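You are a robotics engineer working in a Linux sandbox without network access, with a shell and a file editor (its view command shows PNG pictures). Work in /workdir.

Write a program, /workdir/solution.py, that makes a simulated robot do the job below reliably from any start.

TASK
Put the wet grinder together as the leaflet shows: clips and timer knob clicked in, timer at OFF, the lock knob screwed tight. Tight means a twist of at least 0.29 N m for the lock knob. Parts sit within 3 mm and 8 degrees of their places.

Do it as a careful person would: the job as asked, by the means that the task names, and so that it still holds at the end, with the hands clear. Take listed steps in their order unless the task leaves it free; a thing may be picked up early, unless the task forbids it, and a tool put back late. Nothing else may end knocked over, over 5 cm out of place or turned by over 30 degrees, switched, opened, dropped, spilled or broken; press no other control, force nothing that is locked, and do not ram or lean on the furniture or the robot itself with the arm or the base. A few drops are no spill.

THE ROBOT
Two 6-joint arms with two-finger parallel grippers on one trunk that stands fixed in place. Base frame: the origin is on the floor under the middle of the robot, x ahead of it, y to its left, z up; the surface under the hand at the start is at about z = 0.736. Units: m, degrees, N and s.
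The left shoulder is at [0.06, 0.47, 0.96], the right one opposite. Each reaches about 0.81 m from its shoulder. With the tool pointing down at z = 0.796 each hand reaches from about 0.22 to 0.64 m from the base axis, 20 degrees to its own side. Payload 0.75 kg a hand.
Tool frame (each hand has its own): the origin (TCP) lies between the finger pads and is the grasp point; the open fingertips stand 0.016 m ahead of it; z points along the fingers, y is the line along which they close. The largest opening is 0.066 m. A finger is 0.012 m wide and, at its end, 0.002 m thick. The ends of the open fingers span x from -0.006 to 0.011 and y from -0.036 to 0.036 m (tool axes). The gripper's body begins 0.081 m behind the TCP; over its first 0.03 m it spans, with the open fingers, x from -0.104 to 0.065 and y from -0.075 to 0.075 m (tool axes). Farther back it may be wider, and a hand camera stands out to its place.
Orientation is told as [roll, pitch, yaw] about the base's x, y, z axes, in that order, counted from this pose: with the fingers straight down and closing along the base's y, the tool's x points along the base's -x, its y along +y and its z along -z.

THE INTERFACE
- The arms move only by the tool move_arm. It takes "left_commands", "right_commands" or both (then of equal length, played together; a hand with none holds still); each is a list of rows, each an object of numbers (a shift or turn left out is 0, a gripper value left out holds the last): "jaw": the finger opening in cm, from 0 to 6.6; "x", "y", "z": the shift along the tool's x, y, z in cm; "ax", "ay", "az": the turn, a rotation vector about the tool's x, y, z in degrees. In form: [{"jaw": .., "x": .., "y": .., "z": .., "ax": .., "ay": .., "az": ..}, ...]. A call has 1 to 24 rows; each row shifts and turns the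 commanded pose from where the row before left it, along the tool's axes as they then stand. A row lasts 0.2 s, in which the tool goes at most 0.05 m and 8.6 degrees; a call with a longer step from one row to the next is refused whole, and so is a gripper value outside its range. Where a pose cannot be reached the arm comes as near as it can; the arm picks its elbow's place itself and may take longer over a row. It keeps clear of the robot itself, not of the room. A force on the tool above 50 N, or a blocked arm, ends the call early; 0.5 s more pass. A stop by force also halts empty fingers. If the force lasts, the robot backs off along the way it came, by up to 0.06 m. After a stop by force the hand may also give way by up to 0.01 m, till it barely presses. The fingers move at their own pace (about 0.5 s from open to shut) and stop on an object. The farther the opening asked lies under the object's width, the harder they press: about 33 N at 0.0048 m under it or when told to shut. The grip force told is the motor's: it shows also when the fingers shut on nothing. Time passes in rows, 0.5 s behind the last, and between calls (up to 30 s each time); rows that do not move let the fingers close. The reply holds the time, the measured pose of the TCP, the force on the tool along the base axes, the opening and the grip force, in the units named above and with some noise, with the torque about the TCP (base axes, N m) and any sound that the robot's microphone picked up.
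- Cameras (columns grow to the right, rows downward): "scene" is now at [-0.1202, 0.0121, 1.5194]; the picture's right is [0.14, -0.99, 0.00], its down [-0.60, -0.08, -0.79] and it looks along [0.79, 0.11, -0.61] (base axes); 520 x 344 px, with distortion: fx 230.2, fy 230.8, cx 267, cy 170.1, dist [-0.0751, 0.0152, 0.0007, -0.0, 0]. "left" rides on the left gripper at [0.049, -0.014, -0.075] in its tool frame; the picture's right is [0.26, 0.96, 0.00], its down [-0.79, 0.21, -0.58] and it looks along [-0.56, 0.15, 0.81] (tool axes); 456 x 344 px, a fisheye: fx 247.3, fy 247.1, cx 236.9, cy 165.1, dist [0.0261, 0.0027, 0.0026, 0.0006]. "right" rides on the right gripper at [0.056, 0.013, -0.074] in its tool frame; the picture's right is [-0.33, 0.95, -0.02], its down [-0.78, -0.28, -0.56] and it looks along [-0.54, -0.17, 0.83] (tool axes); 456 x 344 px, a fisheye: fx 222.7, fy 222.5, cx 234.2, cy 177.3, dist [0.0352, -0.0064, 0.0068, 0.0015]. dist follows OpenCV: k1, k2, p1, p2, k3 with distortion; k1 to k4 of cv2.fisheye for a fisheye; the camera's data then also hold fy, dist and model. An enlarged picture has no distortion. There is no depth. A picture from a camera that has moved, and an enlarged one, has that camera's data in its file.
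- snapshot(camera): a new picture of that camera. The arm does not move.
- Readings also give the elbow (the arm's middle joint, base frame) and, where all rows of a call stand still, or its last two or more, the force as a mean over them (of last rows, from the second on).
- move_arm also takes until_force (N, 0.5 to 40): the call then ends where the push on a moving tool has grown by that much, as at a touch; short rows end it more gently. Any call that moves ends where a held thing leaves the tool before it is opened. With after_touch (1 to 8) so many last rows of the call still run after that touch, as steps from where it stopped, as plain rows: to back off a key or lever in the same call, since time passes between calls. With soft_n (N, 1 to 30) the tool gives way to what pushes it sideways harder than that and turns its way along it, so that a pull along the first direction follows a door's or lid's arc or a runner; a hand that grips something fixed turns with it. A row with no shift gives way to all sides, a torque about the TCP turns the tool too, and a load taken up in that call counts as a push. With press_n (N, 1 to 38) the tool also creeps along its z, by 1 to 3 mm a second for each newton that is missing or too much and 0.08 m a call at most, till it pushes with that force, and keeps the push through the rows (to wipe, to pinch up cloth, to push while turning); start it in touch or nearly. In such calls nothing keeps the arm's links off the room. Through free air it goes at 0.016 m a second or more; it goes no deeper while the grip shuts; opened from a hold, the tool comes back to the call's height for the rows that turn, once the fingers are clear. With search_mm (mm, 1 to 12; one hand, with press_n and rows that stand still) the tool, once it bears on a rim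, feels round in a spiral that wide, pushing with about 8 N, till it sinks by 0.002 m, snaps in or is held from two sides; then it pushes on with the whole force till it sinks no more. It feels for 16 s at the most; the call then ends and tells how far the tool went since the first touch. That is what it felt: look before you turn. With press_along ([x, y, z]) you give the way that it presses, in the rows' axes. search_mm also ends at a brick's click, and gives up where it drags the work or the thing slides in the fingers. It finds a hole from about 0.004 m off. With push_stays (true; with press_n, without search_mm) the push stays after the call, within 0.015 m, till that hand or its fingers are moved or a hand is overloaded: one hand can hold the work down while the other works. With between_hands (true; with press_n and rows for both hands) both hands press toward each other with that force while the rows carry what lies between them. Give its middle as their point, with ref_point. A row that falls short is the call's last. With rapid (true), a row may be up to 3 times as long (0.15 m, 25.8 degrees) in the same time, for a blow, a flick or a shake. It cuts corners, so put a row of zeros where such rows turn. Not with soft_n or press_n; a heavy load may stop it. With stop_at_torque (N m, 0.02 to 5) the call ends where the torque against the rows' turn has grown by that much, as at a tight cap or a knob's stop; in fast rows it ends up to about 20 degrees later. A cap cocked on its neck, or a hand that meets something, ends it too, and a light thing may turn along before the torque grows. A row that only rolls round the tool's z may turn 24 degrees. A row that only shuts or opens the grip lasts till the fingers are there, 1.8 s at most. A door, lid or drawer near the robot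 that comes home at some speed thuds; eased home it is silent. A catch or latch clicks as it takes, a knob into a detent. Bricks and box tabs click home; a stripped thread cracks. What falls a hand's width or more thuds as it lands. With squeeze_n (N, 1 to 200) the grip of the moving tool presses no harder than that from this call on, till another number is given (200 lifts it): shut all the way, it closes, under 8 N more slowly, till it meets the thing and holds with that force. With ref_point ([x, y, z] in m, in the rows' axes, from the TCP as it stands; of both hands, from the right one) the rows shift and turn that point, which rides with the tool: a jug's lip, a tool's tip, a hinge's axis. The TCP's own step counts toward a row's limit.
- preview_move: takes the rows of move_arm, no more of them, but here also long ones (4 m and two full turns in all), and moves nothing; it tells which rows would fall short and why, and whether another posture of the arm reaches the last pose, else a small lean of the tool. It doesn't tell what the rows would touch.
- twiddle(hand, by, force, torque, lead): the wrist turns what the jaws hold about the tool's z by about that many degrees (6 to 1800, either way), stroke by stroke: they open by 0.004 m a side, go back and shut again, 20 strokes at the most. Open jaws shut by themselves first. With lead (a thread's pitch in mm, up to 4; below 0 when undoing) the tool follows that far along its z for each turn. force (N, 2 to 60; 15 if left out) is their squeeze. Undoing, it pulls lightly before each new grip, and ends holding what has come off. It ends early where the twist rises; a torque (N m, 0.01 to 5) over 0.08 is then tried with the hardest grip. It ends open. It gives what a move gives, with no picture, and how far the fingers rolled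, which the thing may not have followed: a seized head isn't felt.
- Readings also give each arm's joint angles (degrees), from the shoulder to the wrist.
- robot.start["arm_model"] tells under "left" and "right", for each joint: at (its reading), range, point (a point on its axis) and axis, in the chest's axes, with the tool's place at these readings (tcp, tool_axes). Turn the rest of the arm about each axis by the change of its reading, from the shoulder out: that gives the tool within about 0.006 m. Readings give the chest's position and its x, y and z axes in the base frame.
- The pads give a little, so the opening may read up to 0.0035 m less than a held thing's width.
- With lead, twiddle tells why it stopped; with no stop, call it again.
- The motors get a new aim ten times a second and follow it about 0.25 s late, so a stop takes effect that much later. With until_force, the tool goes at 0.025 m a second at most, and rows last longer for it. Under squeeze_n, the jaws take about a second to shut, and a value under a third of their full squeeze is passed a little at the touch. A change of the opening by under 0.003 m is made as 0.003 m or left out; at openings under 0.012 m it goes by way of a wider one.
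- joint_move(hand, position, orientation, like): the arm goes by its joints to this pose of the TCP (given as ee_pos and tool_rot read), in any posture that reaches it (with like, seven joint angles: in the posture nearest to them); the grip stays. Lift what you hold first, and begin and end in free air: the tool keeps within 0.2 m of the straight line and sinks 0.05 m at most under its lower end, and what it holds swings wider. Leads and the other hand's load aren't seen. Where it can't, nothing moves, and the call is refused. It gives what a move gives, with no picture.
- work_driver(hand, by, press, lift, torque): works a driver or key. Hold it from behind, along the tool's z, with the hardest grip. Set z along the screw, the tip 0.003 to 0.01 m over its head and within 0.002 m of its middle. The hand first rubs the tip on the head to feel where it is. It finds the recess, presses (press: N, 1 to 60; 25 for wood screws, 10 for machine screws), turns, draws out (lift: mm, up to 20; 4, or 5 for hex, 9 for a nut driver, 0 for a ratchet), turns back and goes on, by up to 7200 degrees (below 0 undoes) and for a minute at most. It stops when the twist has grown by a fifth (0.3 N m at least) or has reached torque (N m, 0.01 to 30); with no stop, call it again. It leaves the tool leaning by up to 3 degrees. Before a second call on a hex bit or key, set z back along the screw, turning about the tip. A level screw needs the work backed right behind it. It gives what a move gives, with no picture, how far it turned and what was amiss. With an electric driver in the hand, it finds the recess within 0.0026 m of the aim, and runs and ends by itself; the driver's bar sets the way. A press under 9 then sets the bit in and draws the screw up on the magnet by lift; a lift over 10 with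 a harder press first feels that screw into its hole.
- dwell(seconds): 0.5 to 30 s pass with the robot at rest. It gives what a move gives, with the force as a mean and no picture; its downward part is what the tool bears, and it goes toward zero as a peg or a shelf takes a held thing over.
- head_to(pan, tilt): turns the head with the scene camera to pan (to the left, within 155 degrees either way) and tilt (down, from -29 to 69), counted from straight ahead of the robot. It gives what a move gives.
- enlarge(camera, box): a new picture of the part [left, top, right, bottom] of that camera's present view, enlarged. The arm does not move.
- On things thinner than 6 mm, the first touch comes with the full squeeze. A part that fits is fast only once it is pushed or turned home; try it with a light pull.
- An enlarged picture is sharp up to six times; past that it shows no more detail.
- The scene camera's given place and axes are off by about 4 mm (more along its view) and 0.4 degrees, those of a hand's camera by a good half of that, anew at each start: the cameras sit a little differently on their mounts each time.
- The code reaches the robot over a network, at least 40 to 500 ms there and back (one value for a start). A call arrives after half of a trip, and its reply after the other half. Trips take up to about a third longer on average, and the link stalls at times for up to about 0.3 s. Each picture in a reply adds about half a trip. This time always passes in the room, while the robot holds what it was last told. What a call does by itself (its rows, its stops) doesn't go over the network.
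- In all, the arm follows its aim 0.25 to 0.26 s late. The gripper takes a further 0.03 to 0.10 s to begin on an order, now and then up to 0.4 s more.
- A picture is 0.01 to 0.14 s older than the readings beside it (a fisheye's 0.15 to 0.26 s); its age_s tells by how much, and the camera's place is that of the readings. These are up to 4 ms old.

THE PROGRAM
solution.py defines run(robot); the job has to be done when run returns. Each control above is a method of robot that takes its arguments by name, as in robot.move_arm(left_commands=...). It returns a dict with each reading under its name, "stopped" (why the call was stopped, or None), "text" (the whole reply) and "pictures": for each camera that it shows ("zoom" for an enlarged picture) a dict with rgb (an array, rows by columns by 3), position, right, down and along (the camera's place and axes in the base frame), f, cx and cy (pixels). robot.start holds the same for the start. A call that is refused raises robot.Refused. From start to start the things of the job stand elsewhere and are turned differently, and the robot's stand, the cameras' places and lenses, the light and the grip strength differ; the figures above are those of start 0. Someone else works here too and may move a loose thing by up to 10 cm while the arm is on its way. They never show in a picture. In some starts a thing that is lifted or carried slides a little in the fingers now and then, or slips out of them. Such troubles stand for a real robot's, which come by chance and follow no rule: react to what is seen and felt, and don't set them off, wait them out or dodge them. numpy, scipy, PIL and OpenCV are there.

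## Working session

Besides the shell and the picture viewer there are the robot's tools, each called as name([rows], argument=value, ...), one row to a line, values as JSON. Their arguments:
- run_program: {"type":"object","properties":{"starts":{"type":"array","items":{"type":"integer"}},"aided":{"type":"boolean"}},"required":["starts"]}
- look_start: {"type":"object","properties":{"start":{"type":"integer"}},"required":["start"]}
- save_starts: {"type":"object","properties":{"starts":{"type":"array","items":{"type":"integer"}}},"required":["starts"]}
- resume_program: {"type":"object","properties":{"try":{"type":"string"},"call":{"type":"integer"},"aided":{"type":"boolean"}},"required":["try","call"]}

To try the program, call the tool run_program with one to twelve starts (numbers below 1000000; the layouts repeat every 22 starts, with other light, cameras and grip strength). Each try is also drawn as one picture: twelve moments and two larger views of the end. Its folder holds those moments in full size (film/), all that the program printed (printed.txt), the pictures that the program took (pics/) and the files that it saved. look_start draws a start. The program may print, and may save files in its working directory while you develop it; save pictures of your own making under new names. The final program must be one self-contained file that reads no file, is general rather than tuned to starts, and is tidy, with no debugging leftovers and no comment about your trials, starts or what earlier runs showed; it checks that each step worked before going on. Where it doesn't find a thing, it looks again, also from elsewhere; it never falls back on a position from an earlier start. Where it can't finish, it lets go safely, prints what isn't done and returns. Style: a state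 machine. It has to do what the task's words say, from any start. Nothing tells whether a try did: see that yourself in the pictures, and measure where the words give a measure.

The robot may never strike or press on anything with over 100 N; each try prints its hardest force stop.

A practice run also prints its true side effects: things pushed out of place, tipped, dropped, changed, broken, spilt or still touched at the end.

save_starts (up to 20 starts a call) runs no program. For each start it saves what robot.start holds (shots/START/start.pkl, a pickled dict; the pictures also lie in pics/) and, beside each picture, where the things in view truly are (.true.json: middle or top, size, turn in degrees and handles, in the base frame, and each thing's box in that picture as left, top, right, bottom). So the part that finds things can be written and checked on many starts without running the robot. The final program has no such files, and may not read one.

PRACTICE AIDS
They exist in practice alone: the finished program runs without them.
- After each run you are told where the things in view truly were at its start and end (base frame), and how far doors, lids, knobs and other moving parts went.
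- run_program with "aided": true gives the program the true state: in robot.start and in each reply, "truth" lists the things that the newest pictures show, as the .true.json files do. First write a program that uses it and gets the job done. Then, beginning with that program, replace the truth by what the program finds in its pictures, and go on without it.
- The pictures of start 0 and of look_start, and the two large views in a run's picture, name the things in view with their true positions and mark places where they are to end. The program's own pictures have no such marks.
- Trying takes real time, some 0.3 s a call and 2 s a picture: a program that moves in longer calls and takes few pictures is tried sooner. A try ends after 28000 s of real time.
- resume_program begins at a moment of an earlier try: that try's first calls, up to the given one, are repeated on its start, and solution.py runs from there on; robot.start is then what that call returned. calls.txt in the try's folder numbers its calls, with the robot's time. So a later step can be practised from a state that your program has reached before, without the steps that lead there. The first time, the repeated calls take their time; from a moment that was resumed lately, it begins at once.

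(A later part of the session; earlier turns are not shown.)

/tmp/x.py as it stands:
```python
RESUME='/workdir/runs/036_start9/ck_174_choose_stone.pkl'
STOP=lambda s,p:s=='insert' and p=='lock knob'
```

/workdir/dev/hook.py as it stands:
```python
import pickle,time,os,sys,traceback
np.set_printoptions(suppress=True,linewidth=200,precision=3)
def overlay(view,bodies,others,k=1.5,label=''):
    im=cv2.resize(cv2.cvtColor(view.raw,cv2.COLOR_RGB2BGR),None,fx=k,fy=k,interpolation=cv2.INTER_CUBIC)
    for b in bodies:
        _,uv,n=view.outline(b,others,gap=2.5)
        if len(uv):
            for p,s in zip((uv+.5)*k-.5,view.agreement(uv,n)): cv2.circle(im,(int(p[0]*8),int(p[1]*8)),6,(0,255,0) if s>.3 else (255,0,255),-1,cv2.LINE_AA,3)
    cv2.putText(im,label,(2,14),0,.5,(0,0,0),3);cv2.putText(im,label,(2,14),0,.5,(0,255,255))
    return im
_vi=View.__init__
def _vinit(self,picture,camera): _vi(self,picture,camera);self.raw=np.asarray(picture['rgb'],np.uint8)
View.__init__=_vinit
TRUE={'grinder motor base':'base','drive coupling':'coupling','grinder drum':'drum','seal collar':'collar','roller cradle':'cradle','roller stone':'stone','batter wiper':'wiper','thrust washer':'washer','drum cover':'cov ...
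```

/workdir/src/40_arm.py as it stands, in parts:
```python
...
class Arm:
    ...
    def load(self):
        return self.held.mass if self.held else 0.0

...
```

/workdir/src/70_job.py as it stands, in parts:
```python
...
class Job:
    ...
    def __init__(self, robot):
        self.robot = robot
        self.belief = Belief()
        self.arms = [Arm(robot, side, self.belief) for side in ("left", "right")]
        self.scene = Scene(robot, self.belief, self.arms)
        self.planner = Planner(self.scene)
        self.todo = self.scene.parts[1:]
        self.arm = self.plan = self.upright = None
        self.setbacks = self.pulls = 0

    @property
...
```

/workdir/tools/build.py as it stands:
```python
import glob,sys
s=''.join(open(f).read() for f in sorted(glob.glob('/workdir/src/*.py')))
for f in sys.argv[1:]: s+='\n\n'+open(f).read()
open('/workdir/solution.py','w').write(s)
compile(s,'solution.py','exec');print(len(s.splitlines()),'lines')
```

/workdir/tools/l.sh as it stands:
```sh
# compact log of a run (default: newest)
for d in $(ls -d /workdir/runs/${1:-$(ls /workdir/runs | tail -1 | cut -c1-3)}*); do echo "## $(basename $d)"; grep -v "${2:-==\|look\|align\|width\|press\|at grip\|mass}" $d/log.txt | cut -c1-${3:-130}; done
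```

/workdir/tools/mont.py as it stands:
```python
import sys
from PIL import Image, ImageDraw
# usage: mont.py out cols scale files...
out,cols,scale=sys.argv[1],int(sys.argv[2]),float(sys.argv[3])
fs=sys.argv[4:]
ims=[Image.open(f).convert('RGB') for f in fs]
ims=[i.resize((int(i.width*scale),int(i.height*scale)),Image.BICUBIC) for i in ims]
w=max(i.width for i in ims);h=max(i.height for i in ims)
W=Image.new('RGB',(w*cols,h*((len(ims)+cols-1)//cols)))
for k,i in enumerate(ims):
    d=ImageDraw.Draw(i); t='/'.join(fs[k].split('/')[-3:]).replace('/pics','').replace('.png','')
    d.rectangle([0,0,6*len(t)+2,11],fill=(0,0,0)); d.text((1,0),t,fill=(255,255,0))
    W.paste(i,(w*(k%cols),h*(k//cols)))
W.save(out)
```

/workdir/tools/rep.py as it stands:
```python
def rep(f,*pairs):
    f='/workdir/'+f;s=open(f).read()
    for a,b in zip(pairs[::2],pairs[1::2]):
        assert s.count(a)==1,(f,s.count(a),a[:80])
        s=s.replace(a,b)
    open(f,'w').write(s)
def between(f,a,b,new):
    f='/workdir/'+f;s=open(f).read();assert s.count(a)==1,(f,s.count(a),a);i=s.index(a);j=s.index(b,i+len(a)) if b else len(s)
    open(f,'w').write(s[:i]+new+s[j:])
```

```bash
cd /workdir && cat src/30_vision.py; bash tools/l.sh 037 "==xx" 150 | sed -n '/^19[0-9] /,/^27[0-9] /p' | head -120
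```

```text
# ---------------------------------------------------------------- frames, pictures and the belief about them

class Frame:
    """A pose in its parent frame, or in the world if it has none."""
    size = 6

    def __init__(self, T=None, parent=None):
        self.T = np.eye(4) if T is None else T
        self.parent = parent

    @property
    def world(self):
        return self.T if self.parent is None else self.parent.world @ self.T

    @property
    def at(self):
        return self.world[:3, 3]

    def chain(self):
        return [self] + (self.parent.chain() if self.parent else [])

    def seen_from(self, other):
        return inverse(other.world) @ self.world

    def basis(self):
        """The twists that the frame's unknowns give it."""
        return np.eye(6)

    def nudge(self, change):
        self.T = nudged(self.T, change)


class Body(Frame):
    name = ""

    def __init__(self, shape, T=None, parent=None):
        super().__init__(T, parent)
        self.shape, self.scale = shape, 1.0

    def point(self, local):
        return apply(self.world, np.asarray(local) * self.scale)

    def local(self, points):
        return apply(inverse(self.world), points) / self.scale

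    def sized(self, T):
        """Poses from the catalogue, at this body's size."""
        T = np.array(T)
        T[..., :3, 3] *= self.scale
        return T

    @property
    def middle(self):
        return self.point(self.shape.middle)

    def distance(self, points, limit):
        """Signed distances of points from the body, up to a limit."""
        local = self.local(points)
        near = (np.abs(local - self.shape.middle) < self.shape.half + limit).all(-1)
        distance = np.full(near.shape, limit)
        if near.any():
            distance[near] = np.minimum(self.shape.distance(local[near]) * self.scale, limit)
        return distance

    def hides(self, points, eye):
        return self.shape.hides(self.local(points), self.local(eye))


class Part(Body):
    def __init__(self, kind):
        super().__init__(kind.shape)
        self.kind, self.name, self.mass = kind, kind.name, kind.mass
        self.found = False
        self.seat = None

    def lose(self):
        """Forgets where it is, unless it is the base or mounted on it."""
        self.found = any(getattr(frame, "name", "") == "base" for frame in self.chain())

    @property
    def entry(self):
        return self.kind.entry * self.scale

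    def cloud(self):
        return self.shape.cloud(float(np.clip(self.shape.reach / 14, 2 * MM, 12 * MM))) * self.scale

    def resting(self, spot, R):
        """Its pose when it lies, turned by R, with its middle over a spot of the ground."""
        p = spot - R @ self.shape.middle * self.scale
        p[2] = spot[2] - (self.cloud() @ R[2]).min()
        return pose(p, R)


def camera_pose(picture):
    u, _, vt = np.linalg.svd(np.array([picture["right"], picture["down"], picture["along"]]).T)
    return pose(picture["position"], u @ vt)


def doubled(normals):
    x, y = normals[..., 0], normals[..., 1]
    return np.stack([x * x - y * y, 2 * x * y], -1)


def sample(image, uv):
    flat = np.asarray(uv, np.float32).reshape(-1, 2)
    grid = np.resize(flat, (len(flat) // 512 + 1, 512, 2))
    values = cv2.remap(image, grid, None, cv2.INTER_LINEAR, borderMode=cv2.BORDER_REPLICATE)
    return values.reshape(-1, *image.shape[2:])[:len(flat)].reshape(uv.shape[:-1] + image.shape[2:])


class View:
    """A picture with its lens and the frame of its camera."""

    def __init__(self, picture, camera):
        self.camera = camera
        self.rgb = cv2.GaussianBlur(np.asarray(picture["rgb"], np.float32), (0, 0), 0.8)
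        self.size = np.array(self.rgb.shape[1::-1])
        self.focus = np.array([picture["f"], picture.get("fy", picture["f"])])
        self.centre = np.array([picture["cx"], picture["cy"]]) - 0.5
        self.lens, self.dist = picture.get("model"), picture.get("dist")
        tone = np.log(self.rgb + 25)
        self.tone = tone + 0.7 * (tone - tone.mean(2, keepdims=True))
        self.fields = {}

    def pixels(self, seen):
        """Picture positions of points that are given in the camera's axes."""
        if self.lens == "fisheye":
            r = np.hypot(seen[..., :1], seen[..., 1:2]) + 1e-12
            a = np.minimum(np.arctan2(r, seen[..., 2:]), 1.5)
            flat = seen[..., :2] * (a / r * np.polyval(np.r_[self.dist[::-1], 1], a * a))
        else:
            flat = seen[..., :2] / np.maximum(seen[..., 2:], 1e-3)
            if self.lens:
                k1, k2, p1, p2, k3 = self.dist
                x, y = flat[..., 0], flat[..., 1]
                rr = x * x + y * y
                gain = 1 + rr * (k1 + rr * (k2 + rr * k3))
                flat = np.stack([x * gain + 2 * p1 * x * y + p2 * (rr + 2 * x * x),
                                 y * gain + 2 * p2 * x * y + p1 * (rr + 2 * y * y)], -1)
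        return flat * self.focus + self.centre

    def project(self, points):
        return self.pixels(apply(inverse(self.camera.world), points))

    def shows(self, uv, margin=3):
        inside = ((uv > margin) & (uv < self.size - 1 - margin)).all(-1)
        if self.lens == "fisheye":
            inside &= (((uv - self.centre) / self.focus) ** 2).sum(-1) < 1.04
        return inside

    def pixel_size(self, point):
        return np.linalg.norm(point - self.camera.at) / self.focus[0]

    def field(self, blur):
        """Edge directions as doubled angles, with a length near 1 on clear edges."""
        if blur not in self.fields:
            gx, gy = (cv2.Scharr(self.tone, -1, *d) / 32 for d in ((1, 0), (0, 1)))
            xx, yy, xy = (gx * gx).sum(2), (gy * gy).sum(2), (gx * gy).sum(2)
            field = np.dstack([xx - yy, 2 * xy]) / (xx + yy + 0.04 ** 2)[..., None]
            self.fields[blur] = cv2.GaussianBlur(field, (0, 0), blur) if blur else field
        return self.fields[blur]

    def unhidden(self, points, bodies):
        keep, eye = self.shows(self.project(points)), self.camera.at
        for body in bodies:
            if keep.any():
                keep[keep] = ~body.hides(points[keep], eye)
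        return keep

    def outline(self, body, others=(), gap=3.0):
        """The body's visible edge points (own axes), their picture positions and their normals there."""
        every = max(1, round(gap * self.pixel_size(body.middle) / Shape.SPACING))
        points, along, lifted = body.shape.outline(body.local(self.camera.at), every)
        keep = self.unhidden(body.point(lifted), [other for other in others if other is not body])
        points, along = points[keep], along[keep]
        uv = self.project(body.point(points))
        run = unit(self.project(body.point(points + 0.1 * MM * along)) - uv)
        return points, uv, run[:, ::-1] * [1, -1]

    def agreement(self, uv, normals, blur=0):
        return (sample(self.field(blur), uv) * doubled(normals)).sum(-1)

    def best_shift(self, uv, normals, span, blur):
        """The shift in pixels at which an outline fits best, and its score there."""
        corner = np.floor(uv.min(0)).astype(int)
        cell = np.round(uv - corner).astype(int)
        w, h = cell.max(0) + 1
        stamp = np.zeros((h, w, 2), np.float32)
        np.add.at(stamp, (cell[:, 1], cell[:, 0]), doubled(normals) / (len(uv) + 10))
        move = np.float32([[1, 0, span - corner[0]], [0, 1, span - corner[1]]])
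        area = cv2.warpAffine(self.field(blur), move, (w + 2 * span, h + 2 * span), flags=cv2.INTER_NEAREST)
        _, score, _, spot = cv2.minMaxLoc(cv2.matchTemplate(area, stamp, cv2.TM_CCORR))
        return np.array(spot) - span, score

    def crossings(self, uv, normals, span):
        """Offsets and weights of the three clearest edges along each normal."""
        steps = np.arange(-span - 1.5, span + 1.6, 0.5)
        line = uv[:, None] + steps[:, None] * normals[:, None]
        side = (normals[:, ::-1] * [1, -1])[:, None]
        tone = sum(sample(self.tone, line + k * side) for k in (-1.3, 0, 1.3)) / 3
        slope = np.linalg.norm(tone[:, 2:] - tone[:, :-2], axis=2)
        a, b, c = slope[:, :-2], slope[:, 1:-1], slope[:, 2:]
        offset = steps[2:-2] + 0.25 * (a - c) / np.minimum(a - 2 * b + c, -1e-9)
        aligned = self.agreement(line[:, 2:-2], normals[:, None])
        weight = np.where((b >= a) & (b > c) & (aligned > 0.1), aligned * b / (b + 0.05), 0)
        best = np.argsort(-weight, axis=1)[:, :3]
        return np.take_along_axis(offset, best, 1), np.take_along_axis(weight, best, 1)


class Match:
    """The edges that a picture shows within a span (pixels) of a body's outline."""

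    def __init__(self, view, body, others, span):
        self.view, self.body, self.span = view, body, span
        self.points, self.uv, self.normals = view.outline(body, others)
        self.count = len(self.points)
        self.offsets, self.weights = view.crossings(self.uv, self.normals, np.ceil(span))
        self.score = view.agreement(self.uv, self.normals).sum() / (self.count + 1)

    def gaps(self):
        """How far each point now lies from its likeliest edge, and the weight of that measurement."""
        moved = self.view.project(self.body.point(self.points)) - self.uv
        gaps = self.offsets - (moved * self.normals).sum(1)[:, None]
        trust = self.weights / (1 + (gaps / (0.6 * self.span)) ** 2) ** 2
        pick = np.arange(self.count), trust.argmax(1)
        noise = np.hypot(0.5, 0.25 * MM / self.view.pixel_size(self.body.middle))
        return gaps[pick], trust[pick] / noise ** 2 / (1 + trust[pick].sum() / 30)


class Belief:
    """One Gaussian over the size of the parts and the poses of all uncertain frames."""

    def __init__(self):
        self.scale = 1.0
        self.cov = np.array([[0.025 ** 2]])
        self.slots = {}

    def remember(self):
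        return self.scale, self.cov.copy(), dict(self.slots), [(f, dict(vars(f))) for f in self.slots]

    def recall(self, memory):
        self.scale, self.cov, self.slots = memory[0], memory[1].copy(), dict(memory[2])
        for frame, values in memory[3]:
            vars(frame).update(values)

    def loosen(self, frame, deviations, keep=1.0):
        """Adds uncertainty to a frame, keeping the given share of what it had."""
        if frame not in self.slots:
            self.slots[frame] = slice(len(self.cov), len(self.cov) + frame.size)
            self.cov = np.pad(self.cov, (0, frame.size))
        slot = self.slots[frame]
        self.cov[slot] *= keep
        self.cov[:, slot] *= keep
        self.cov[slot, slot] += np.diag(deviations ** 2)

    def put(self, frame, parent, T, deviations):
        """Gives a frame a new pose in a parent, unrelated to what was believed of it."""
        frame.parent, frame.T = parent, T
        self.loosen(frame, deviations, keep=0)
        self.nudge(np.zeros(len(self.cov)))

    def hang(self, frame, parent):
        """Lets a frame ride on another parent from now on."""
        motion, axes = self.motion(frame, parent), parent.world[:3, :3].T
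        change = np.eye(len(self.cov))
        change[self.slots[frame]] = np.vstack([axes @ motion[:3], axes @ motion[3:6]])
        self.cov = change @ self.cov @ change.T
        frame.T, frame.parent = frame.seen_from(parent), parent

    def nudge(self, change):
        self.scale *= np.exp(change[0])
        for frame, slot in self.slots.items():
            frame.nudge(change[slot])
            if isinstance(frame, Part):
                frame.scale = self.scale

    def motion(self, frame, other):
        """How the unknowns shift, turn and grow a frame against another, in the world's axes."""
        motion = np.zeros((7, len(self.cov)))
        motion[6, 0] = isinstance(frame, Part)
        for sign, end in ((1, frame), (-1, other)):
            for link in end.chain():
                if link in self.slots:
                    axes = link.parent.world[:3, :3] if link.parent else np.eye(3)
                    shift, turn = axes @ link.basis().reshape(2, 3, -1)
                    shift = shift + np.cross(turn.T, frame.at - link.at).T
                    motion[:6, self.slots[link]] += sign * np.vstack([shift, turn])
        return motion

    def deviations(self, frame, other):
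        motion = self.motion(frame, other)[:6]
        return np.sqrt(np.abs(np.diag(motion @ self.cov @ motion.T)))

    @staticmethod
    def flow(view, body, points, normals):
        """How far edge points move along their normals as the body shifts, turns and grows."""
        world = body.point(points)
        uv = view.project(world + 1e-5 * np.eye(4, 3)[:, None])
        pull = ((uv[:3] - uv[3]) * normals).sum(2).T / 1e-5
        return np.c_[pull, np.cross(world - body.at, pull), (pull * (world - body.at)).sum(1)]

    def sweep(self, view, bodies, others):
        """Tries the three most uncertain ways in which the outlines can move; gives the best change."""
        outlines = [(body, *view.outline(body, others)) for body in bodies]
        flow = np.vstack([self.flow(view, body, p, n) @ self.motion(body, view.camera) for body, p, _, n in outlines])
        if len(flow) < 8:
            return np.zeros(len(self.cov))
        some = slice(None, None, len(flow) // 220 + 1)
        flow = flow[some] / np.sqrt(len(flow[some]))
        variances, modes = np.linalg.eigh(flow @ self.cov @ flow.T)
        sigmas = np.sqrt(np.abs(variances[-3:])) + 1e-6
        ways = self.cov @ flow.T @ modes[:, -3:] / sigmas ** 2
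        step = max(1.5, np.prod(5 * sigmas + 2) ** (1 / 3) / 22)
        grid = np.stack(np.meshgrid(*[step * np.arange(-n, n + 1) for n in (2.7 * sigmas / step).round()]), -1).reshape(-1, 3)
        points, drift = [], []
        for body, p, _, _ in outlines:
            twist, arm = (self.motion(body, view.camera) @ ways).T, (body.point(p) - body.at)[:, None]
            points.append(body.point(p))
            drift.append(twist[:, :3] + np.cross(twist[:, 3:6], arm) + twist[:, 6:] * arm)
        uv = view.project(np.vstack(points)[some] + np.einsum("gk,nkd->gnd", grid, np.vstack(drift)[some]))
        normals = np.vstack([o[3] for o in outlines])[some]
        score = (view.agreement(uv, normals, round(step)) * view.shows(uv)).mean(1)
        return ways @ grid[np.argmax(score * np.exp(-0.015 * ((grid / sigmas) ** 2).sum(1)))]

    def fit(self, pairs, others, spans, start=None):
        """Updates the belief until, for each pair of view and body, the outline lies on the picture's edges."""
        state = np.zeros(len(self.cov)) if start is None else start
        self.nudge(state)
        for span in spans:
            matches = [Match(view, body, others, span) for view, body in pairs]
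            used = [(m, self.motion(m.body, m.view.camera), self.flow(m.view, m.body, m.points, m.normals))
                    for m in matches if m.count > 3]
            for _ in range(3):
                information, pull = np.zeros_like(self.cov), np.zeros_like(state)
                for match, motion, flow in used:
                    gaps, weights = match.gaps()
                    information += motion.T @ ((flow.T * weights) @ flow) @ motion
                    pull += (gaps * weights) @ flow @ motion
                damping = np.eye(len(state)) + self.cov @ information
                change = np.linalg.solve(damping, self.cov @ (pull + information @ state)) - state
                self.nudge(change)
                state = state + change
        cov = np.linalg.solve(damping, self.cov)
        self.cov = (cov + cov.T) / 2
        return matches

    def observe(self, view, bodies, others, groups):
        """Fits the bodies that show in a picture, leaving out those that are not where they were believed to be.

        The coarse search goes by the given groups of bodies, which move independently. Gives the matches by body.
        """
        shown = [body for body in bodies if len(view.outline(body, others)[0]) >= 10]
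        if not shown:
            return {}
        memory = self.remember()
        groups = [[body for body in group if body in shown] for group in groups]
        start = sum(self.sweep(view, group, others) for group in list(filter(None, groups)) or [shown])
        matches = {m.body: m for m in self.fit([(view, body) for body in shown], others, (6, 4, 2.5, 2), start)}
        sound = [body for body in shown if matches[body].score > SEEN]
        if len(sound) < len(shown):
            self.recall(memory)
            if sound:
                matches.update({m.body: m for m in self.fit([(view, b) for b in sound], others, (6, 4, 2.5, 2), start)})
        return matches


SEEN = 0.27  # the share of an outline that must lie on edges
191 337s == align stone cpu 7
192 337s   look 7 base:0.85/108 crad:0.73/252 ston:0.52/324  base[1.7, -1.5, -0.7] ston[1.6, -1.3, -1.8]
192 337s align [3.4, -2.4, -53.3, 2.3, 4.1, 0.8] [0.4, -0.0, -0.9, -0.1, -4.8, 0.9]
194 340s   look 7 base:0.67/192 crad:0.71/256 ston:0.46/323 wipe:0.31/32  base[1.7, -1.5, -0.6] ston[2.0, -1.6, 0.7]
194 340s align [1.3, -0.7, -6.5, -0.5, 0.0, 0.2] [1.1, -0.1, -2.0, -0.4, -4.6, 1.2]
195 341s == insert stone cpu 8
196 344s insert 0.0 [0.4, 1.0, 2.9] [8.6, 10.3, 15.4]
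196 344s == release stone cpu 8
200 347s   look 7 base:0.64/182 crad:0.68/660 ston:0.63/336 wipe:0.28/28  base[1.7, -1.8, -0.6] ston[3.1, -1.4, -0.5]
200 347s seated stone True [0.105, -0.457, 0.122, -0.145, 0.351, -0.319]
200 347s == tick_off stone cpu 8
200 347s == choose clip cpu 8
200 347s plan clip right 0.213 168.0 False 0.0
200 347s == pick clip cpu 9
202 352s   look 5 clip:0.80/79  clip[2.8, -1.3, -2.5]
203 354s at grip [-0.433, 0.401, -0.121]
204 355s width 24.5 25.5
205 356s == carry clip cpu 9
206 360s == align clip cpu 10
207 360s   look 8 base:0.72/216 crad:0.64/390 clip:0.78/76 wipe:0.33/31  base[1.9, -1.4, -0.6] clip[3.0, -1.1, -1.1]
207 360s align [1.7, 0.8, -43.3, -1.2, 0.7, -0.2] [0.9, -0.1, -0.7, 0.1, -0.1, -0.4]
209 362s   look 6 base:0.72/272 crad:0.64/407 clip:0.77/73  base[1.9, -1.5, -0.7] clip[2.7, -2.0, 0.3]
209 362s align [0.6, -0.1, -0.3, 1.2, 2.4, 0.4] [0.8, -0.0, -1.1, -0.5, -2.9, -0.2]
211 364s   look 6 base:0.73/275 crad:0.62/389 clip:0.76/76  base[1.9, -1.4, -0.6] clip[3.3, -1.9, -0.7]
211 364s align [-0.2, 0.5, 3.3, -0.7, -1.4, 0.4] [1.2, 0.0, -1.4, -0.4, -0.9, -0.1]
212 365s == insert clip cpu 11
213 367s insert 0.0 [1.5, 0.5, -1.5] [12.6, 16.6, 13.9]
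213 367s == release clip cpu 11
217 371s   look 8 base:0.74/212 crad:0.65/518 clip:0.76/81  base[2.0, -1.4, -0.6] clip[3.8, -2.6, -2.5]
217 371s seated clip True [-2.5, -0.4, -0.2, -1.7, 7.5, 1.8]
217 371s == click clip cpu 11
220 375s press 14 [0.7, -1.0, -3.3] [-2.3, -3.0, 8.4]
221 376s press 18 [1.2, -2.5, -4.1] [14.6, 17.7, 12.4]
222 377s press 22 [1.8, -2.5, -4.8] [-0.3, -1.4, 17.1]
223 378s press 26 [2.2, -2.0, -4.9] [2.2, 1.4, 19.8]
224 379s press 30 [2.8, -0.9, -5.3] [-5.9, -11.2, 20.0]
225 380s press 34 [2.8, -0.9, -5.6] [-14.5, -24.5, 27.6]
226 381s press 38 [-1.3, -7.2, -5.2] [13.5, 13.5, 26.8]
227 382s press 42 [1.8, -2.9, -5.5] [-16.9, -29.1, 35.9]
228 383s snapped False
231 386s   look 8 base:0.75/210 crad:0.60/570 clip:0.49/57  base[2.1, -1.3, -0.6] clip[4.3, -2.5, -1.8]
231 386s == tick_off clip cpu 12
231 386s == choose clip cpu 12
231 386s plan clip right 0.348 164.0 False 0.0
231 386s == pick clip cpu 12
233 392s   look 3 clip:0.70/49  clip[2.4, -1.2, -2.3]
235 394s at grip [0.499, -0.693, 0.001]
236 395s width 24.5 25.5
237 396s == carry clip cpu 13
238 401s == align clip cpu 13
239 401s   look 8 base:0.71/161 crad:0.63/481 ston:0.13/129 clip:0.74/66  base[2.6, -1.6, -0.3] clip[1.6, -0.9, -1.4]
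239 401s align [-2.4, 1.3, -38.1, -4.5, -6.3, 0.8] [0.3, 0.0, -0.5, -0.0, -8.0, 0.3]
241 404s   look 7 base:0.74/126 crad:0.69/300 ston:0.13/104 ston:0.37/159 clip:0.81/66  base[2.8, -1.6, -0.4] clip[1.7, -1.1, 0.3]
241 404s align [-0.6, 1.2, -2.0, -0.4, -0.9, 0.1] [0.6, 0.1, -1.4, -0.1, -8.7, 0.4]
242 405s == insert clip cpu 14
243 407s insert 0.0 [0.532, 0.187, -0.4] [3.2, 4.1, 9.7]
243 407s == release clip cpu 14
247 411s   look 8 base:0.69/132 crad:0.44/497 clip:0.54/41  base[2.4, -1.5, -0.2] clip[-4.7, 2.0, 3.8]
247 411s seated clip True [3.6, -0.6, -0.2, 0.2, 1.0, -0.2]
247 411s == click clip cpu 14
250 415s press 14 [0.4, -1.7, -8.8] [10.7, 14.1, 17.7]
251 416s press 18 [0.9, -1.6, -9.1] [10.9, 13.8, 19.7]
252 417s press 22 [1.4, -2.0, -10.0] [-7.4, -12.0, 20.3]
253 418s press 26 [1.4, -2.2, -10.1] [-9.5, -13.8, 25.0]
254 419s press 30 [2.9, -1.4, -10.5] [10.6, 15.3, 31.3]
255 420s press 34 [2.5, -2.0, -10.4] [-7.5, -13.0, 23.0]
256 421s press 38 [2.6, -2.2, -10.7] [8.2, 7.9, 31.9]
257 422s press 42 [2.7, -2.1, -10.6] [4.6, 2.3, 33.7]
258 423s press 46 [3.1, -1.9, -10.8] [12.0, 15.4, 43.3]
259 424s snapped False
262 426s   look 8 base:0.67/134 crad:0.61/597 clip:0.63/29  base[2.6, -1.3, -0.2] clip[-7.9, 7.7, 31.8]
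262 426s == tick_off clip cpu 15
262 426s == choose wiper cpu 15
262 426s plan wiper right 0.04 175.0 False 0.0
262 426s == pick wiper cpu 15
264 433s   look 1 wipe:0.74/305  wipe[3.0, -2.8, -2.6]
267 436s at grip [-0.7, -0.4, -1.3]
268 437s width 19.5 20.5
269 439s == carry wiper cpu 16
270 443s == align wiper cpu 16
```

```bash
cd /workdir && python tools/mont.py /tmp/m.png 3 1.0 runs/037_start9/v211.jpg runs/037_start9/v217.jpg runs/037_start9/v231.jpg runs/037_start9/v241.jpg runs/037_start9/v247.jpg runs/037_start9/v262.jpg; python - <<'E'
import pickle,numpy as np
np.set_printoptions(suppress=True,precision=4,linewidth=200)
for n,k,kw,r in pickle.load(open('/workdir/runs/037_start9/calls.pkl','rb')):
    if n in (200,211,217,231,241,247,262) and r.get('truth'):
        print(n)
        for t in r['truth']:
            if t['name'] in('axle clip','roller stone','roller cradle','grinder motor base'): print('   ',t['name'],t['centre'],t['size'],t['yaw'],t.get('tilt'))
E
```

```text
200
    grinder motor base [0.372, -0.029, 0.851] [0.247, 0.28, 0.222] -106.0 0
    roller cradle [0.393, -0.035, 0.89] [0.156, 0.115, 0.065] -33.0 0
    roller stone [0.433, -0.06, 0.878] [0.062, 0.057, 0.057] 147.0 11
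    roller stone [0.354, -0.01, 0.878] [0.062, 0.057, 0.057] 147.0 11
    axle clip [0.368, -0.277, 0.762] [0.01, 0.026, 0.024] 25.0 0
    axle clip [0.404, -0.306, 0.762] [0.01, 0.026, 0.024] 40.0 0
211
    grinder motor base [0.372, -0.029, 0.851] [0.247, 0.28, 0.222] -106.0 0
    roller cradle [0.393, -0.035, 0.89] [0.156, 0.115, 0.065] -33.0 0
    roller stone [0.433, -0.06, 0.878] [0.062, 0.057, 0.057] 147.0 11
    roller stone [0.354, -0.01, 0.878] [0.062, 0.057, 0.057] 147.0 11
    axle clip [0.329, 0.006, 0.912] [0.01, 0.026, 0.024] -33.0 3
    axle clip [0.404, -0.306, 0.762] [0.01, 0.026, 0.024] 40.0 0
217
    grinder motor base [0.372, -0.029, 0.851] [0.247, 0.28, 0.222] -106.0 0
    roller cradle [0.393, -0.035, 0.89] [0.156, 0.115, 0.065] -34.0 0
    roller stone [0.433, -0.062, 0.878] [0.062, 0.057, 0.057] 146.0 11
    roller stone [0.356, -0.01, 0.878] [0.062, 0.057, 0.057] 147.0 11
    axle clip [0.331, 0.007, 0.898] [0.01, 0.026, 0.024] -32.0 0
    axle clip [0.404, -0.306, 0.762] [0.01, 0.026, 0.024] 40.0 0
231
    grinder motor base [0.372, -0.029, 0.851] [0.247, 0.28, 0.222] -106.0 0
    roller cradle [0.393, -0.035, 0.89] [0.156, 0.115, 0.065] -33.0 0
    roller stone [0.433, -0.061, 0.878] [0.062, 0.057, 0.057] 147.0 11
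    roller stone [0.357, -0.011, 0.878] [0.062, 0.057, 0.057] 147.0 11
    axle clip [0.33, 0.006, 0.898] [0.01, 0.026, 0.024] -27.0 0
    axle clip [0.404, -0.306, 0.762] [0.01, 0.026, 0.024] 40.0 0
241
    grinder motor base [0.372, -0.029, 0.851] [0.247, 0.28, 0.222] -106.0 0
    roller cradle [0.393, -0.035, 0.89] [0.156, 0.115, 0.065] -33.0 0
    roller stone [0.433, -0.061, 0.878] [0.062, 0.057, 0.057] 147.0 11
    roller stone [0.357, -0.011, 0.878] [0.062, 0.057, 0.057] 147.0 11
    axle clip [0.33, 0.006, 0.898] [0.01, 0.026, 0.024] -27.0 0
    axle clip [0.458, -0.078, 0.917] [0.01, 0.026, 0.024] 147.0 8
247
    grinder motor base [0.372, -0.029, 0.851] [0.247, 0.28, 0.222] -106.0 0
    roller cradle [0.392, -0.035, 0.89] [0.156, 0.115, 0.065] -32.0 0
    roller stone [0.432, -0.06, 0.878] [0.062, 0.057, 0.057] 147.0 11
    roller stone [0.355, -0.011, 0.878] [0.062, 0.057, 0.057] 148.0 11
    axle clip [0.328, 0.005, 0.898] [0.01, 0.026, 0.024] -26.0 0
    axle clip [0.461, -0.078, 0.891] [0.01, 0.026, 0.024] 144.0 54
262
    grinder motor base [0.372, -0.029, 0.851] [0.247, 0.28, 0.222] -106.0 0
    roller cradle [0.393, -0.035, 0.89] [0.156, 0.115, 0.065] -30.0 0
    roller stone [0.433, -0.057, 0.878] [0.062, 0.057, 0.057] 150.0 11
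    roller stone [0.354, -0.012, 0.878] [0.062, 0.057, 0.057] 149.0 11
    axle clip [0.327, 0.003, 0.898] [0.01, 0.026, 0.024] -24.0 0
    axle clip [0.467, -0.081, 0.862] [0.01, 0.026, 0.024] -32.0 180
```

View /tmp/m.png

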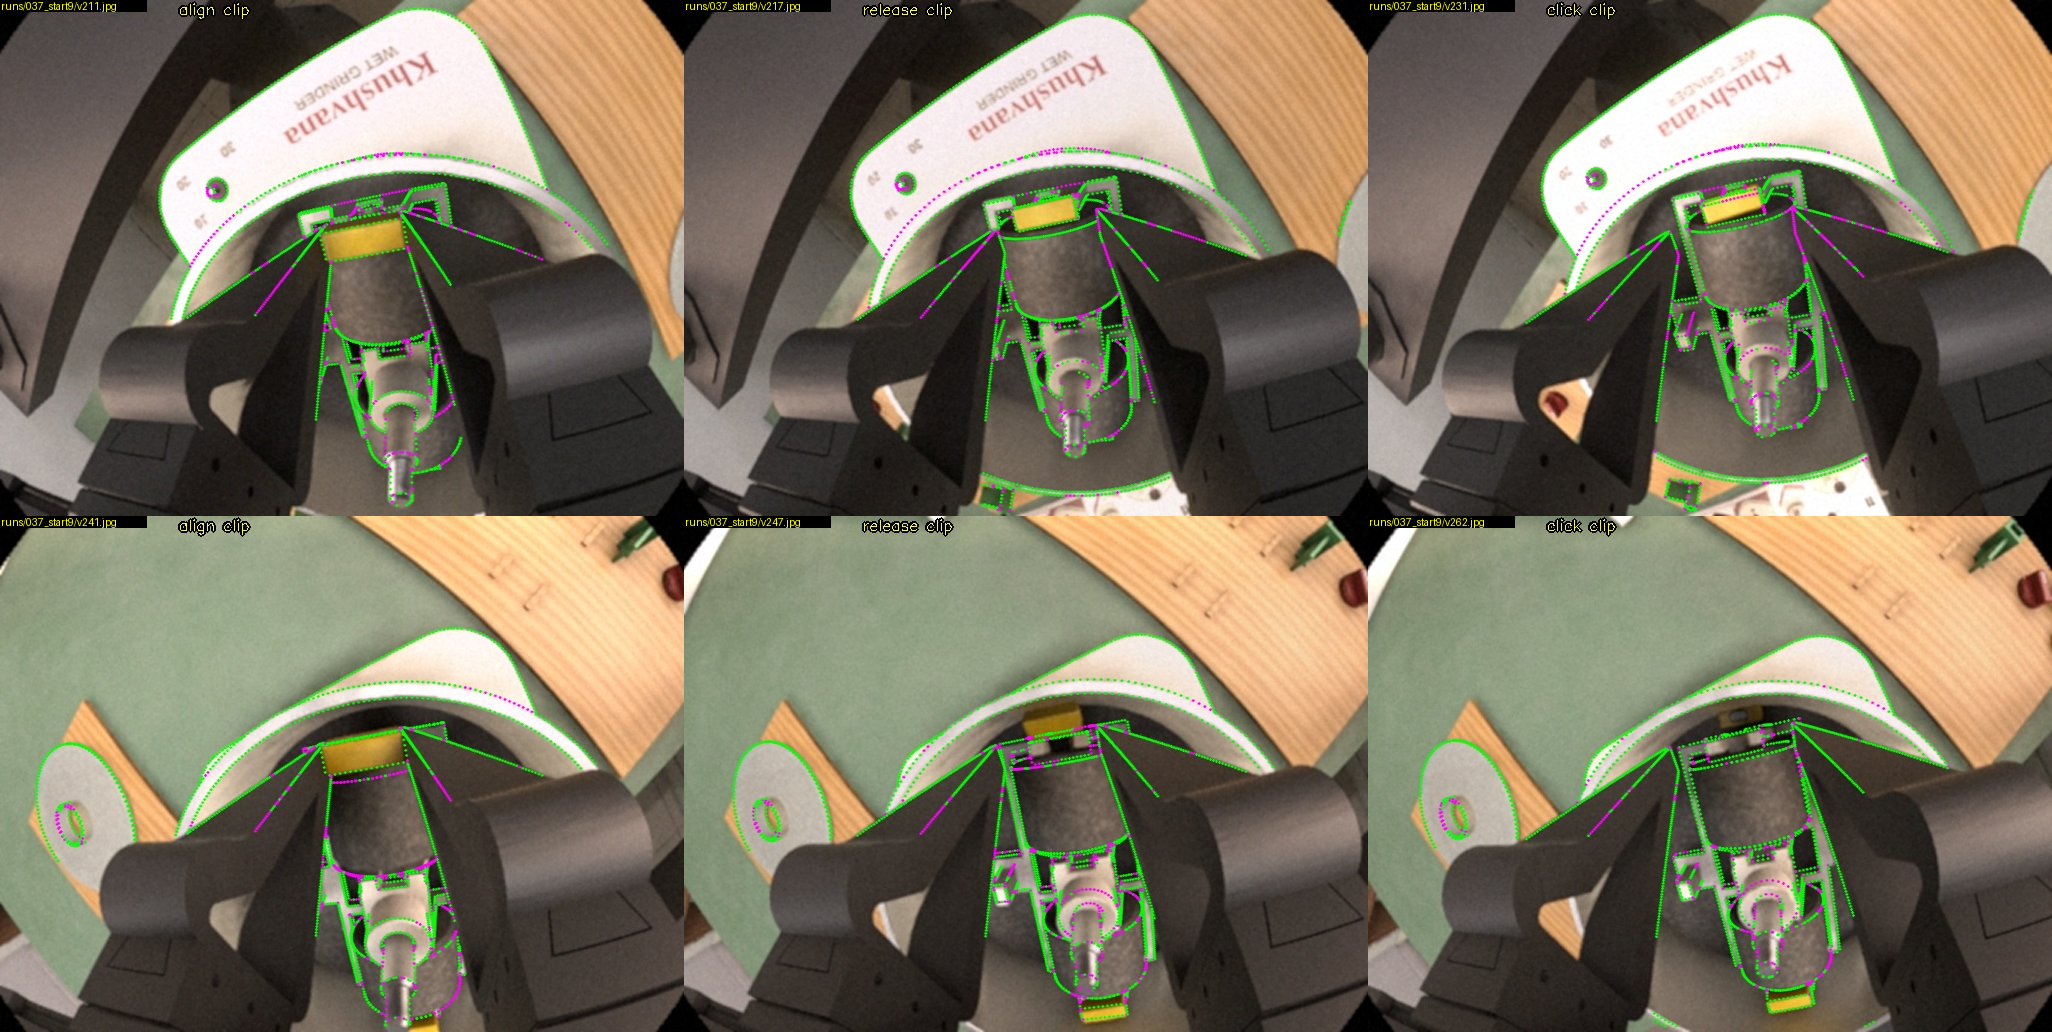

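```bash
cd /workdir
PYTHONPATH=tools python - <<'E'
from rep import rep
rep('src/70_job.py',"self.setbacks = self.pulls = 0\n","self.setbacks = self.pulls = self.spin = 0\n")
E
echo 'STOP=lambda s,p:s=="choose"' > /tmp/x.py; python tools/build.py dev/hook.py dev/dbg.py /tmp/x.py; du -sh runs; df -h . | tail -1
```

```text
2112 lines
714M	runs
/dev/vda        252G  2.1G   80G   3% /
```

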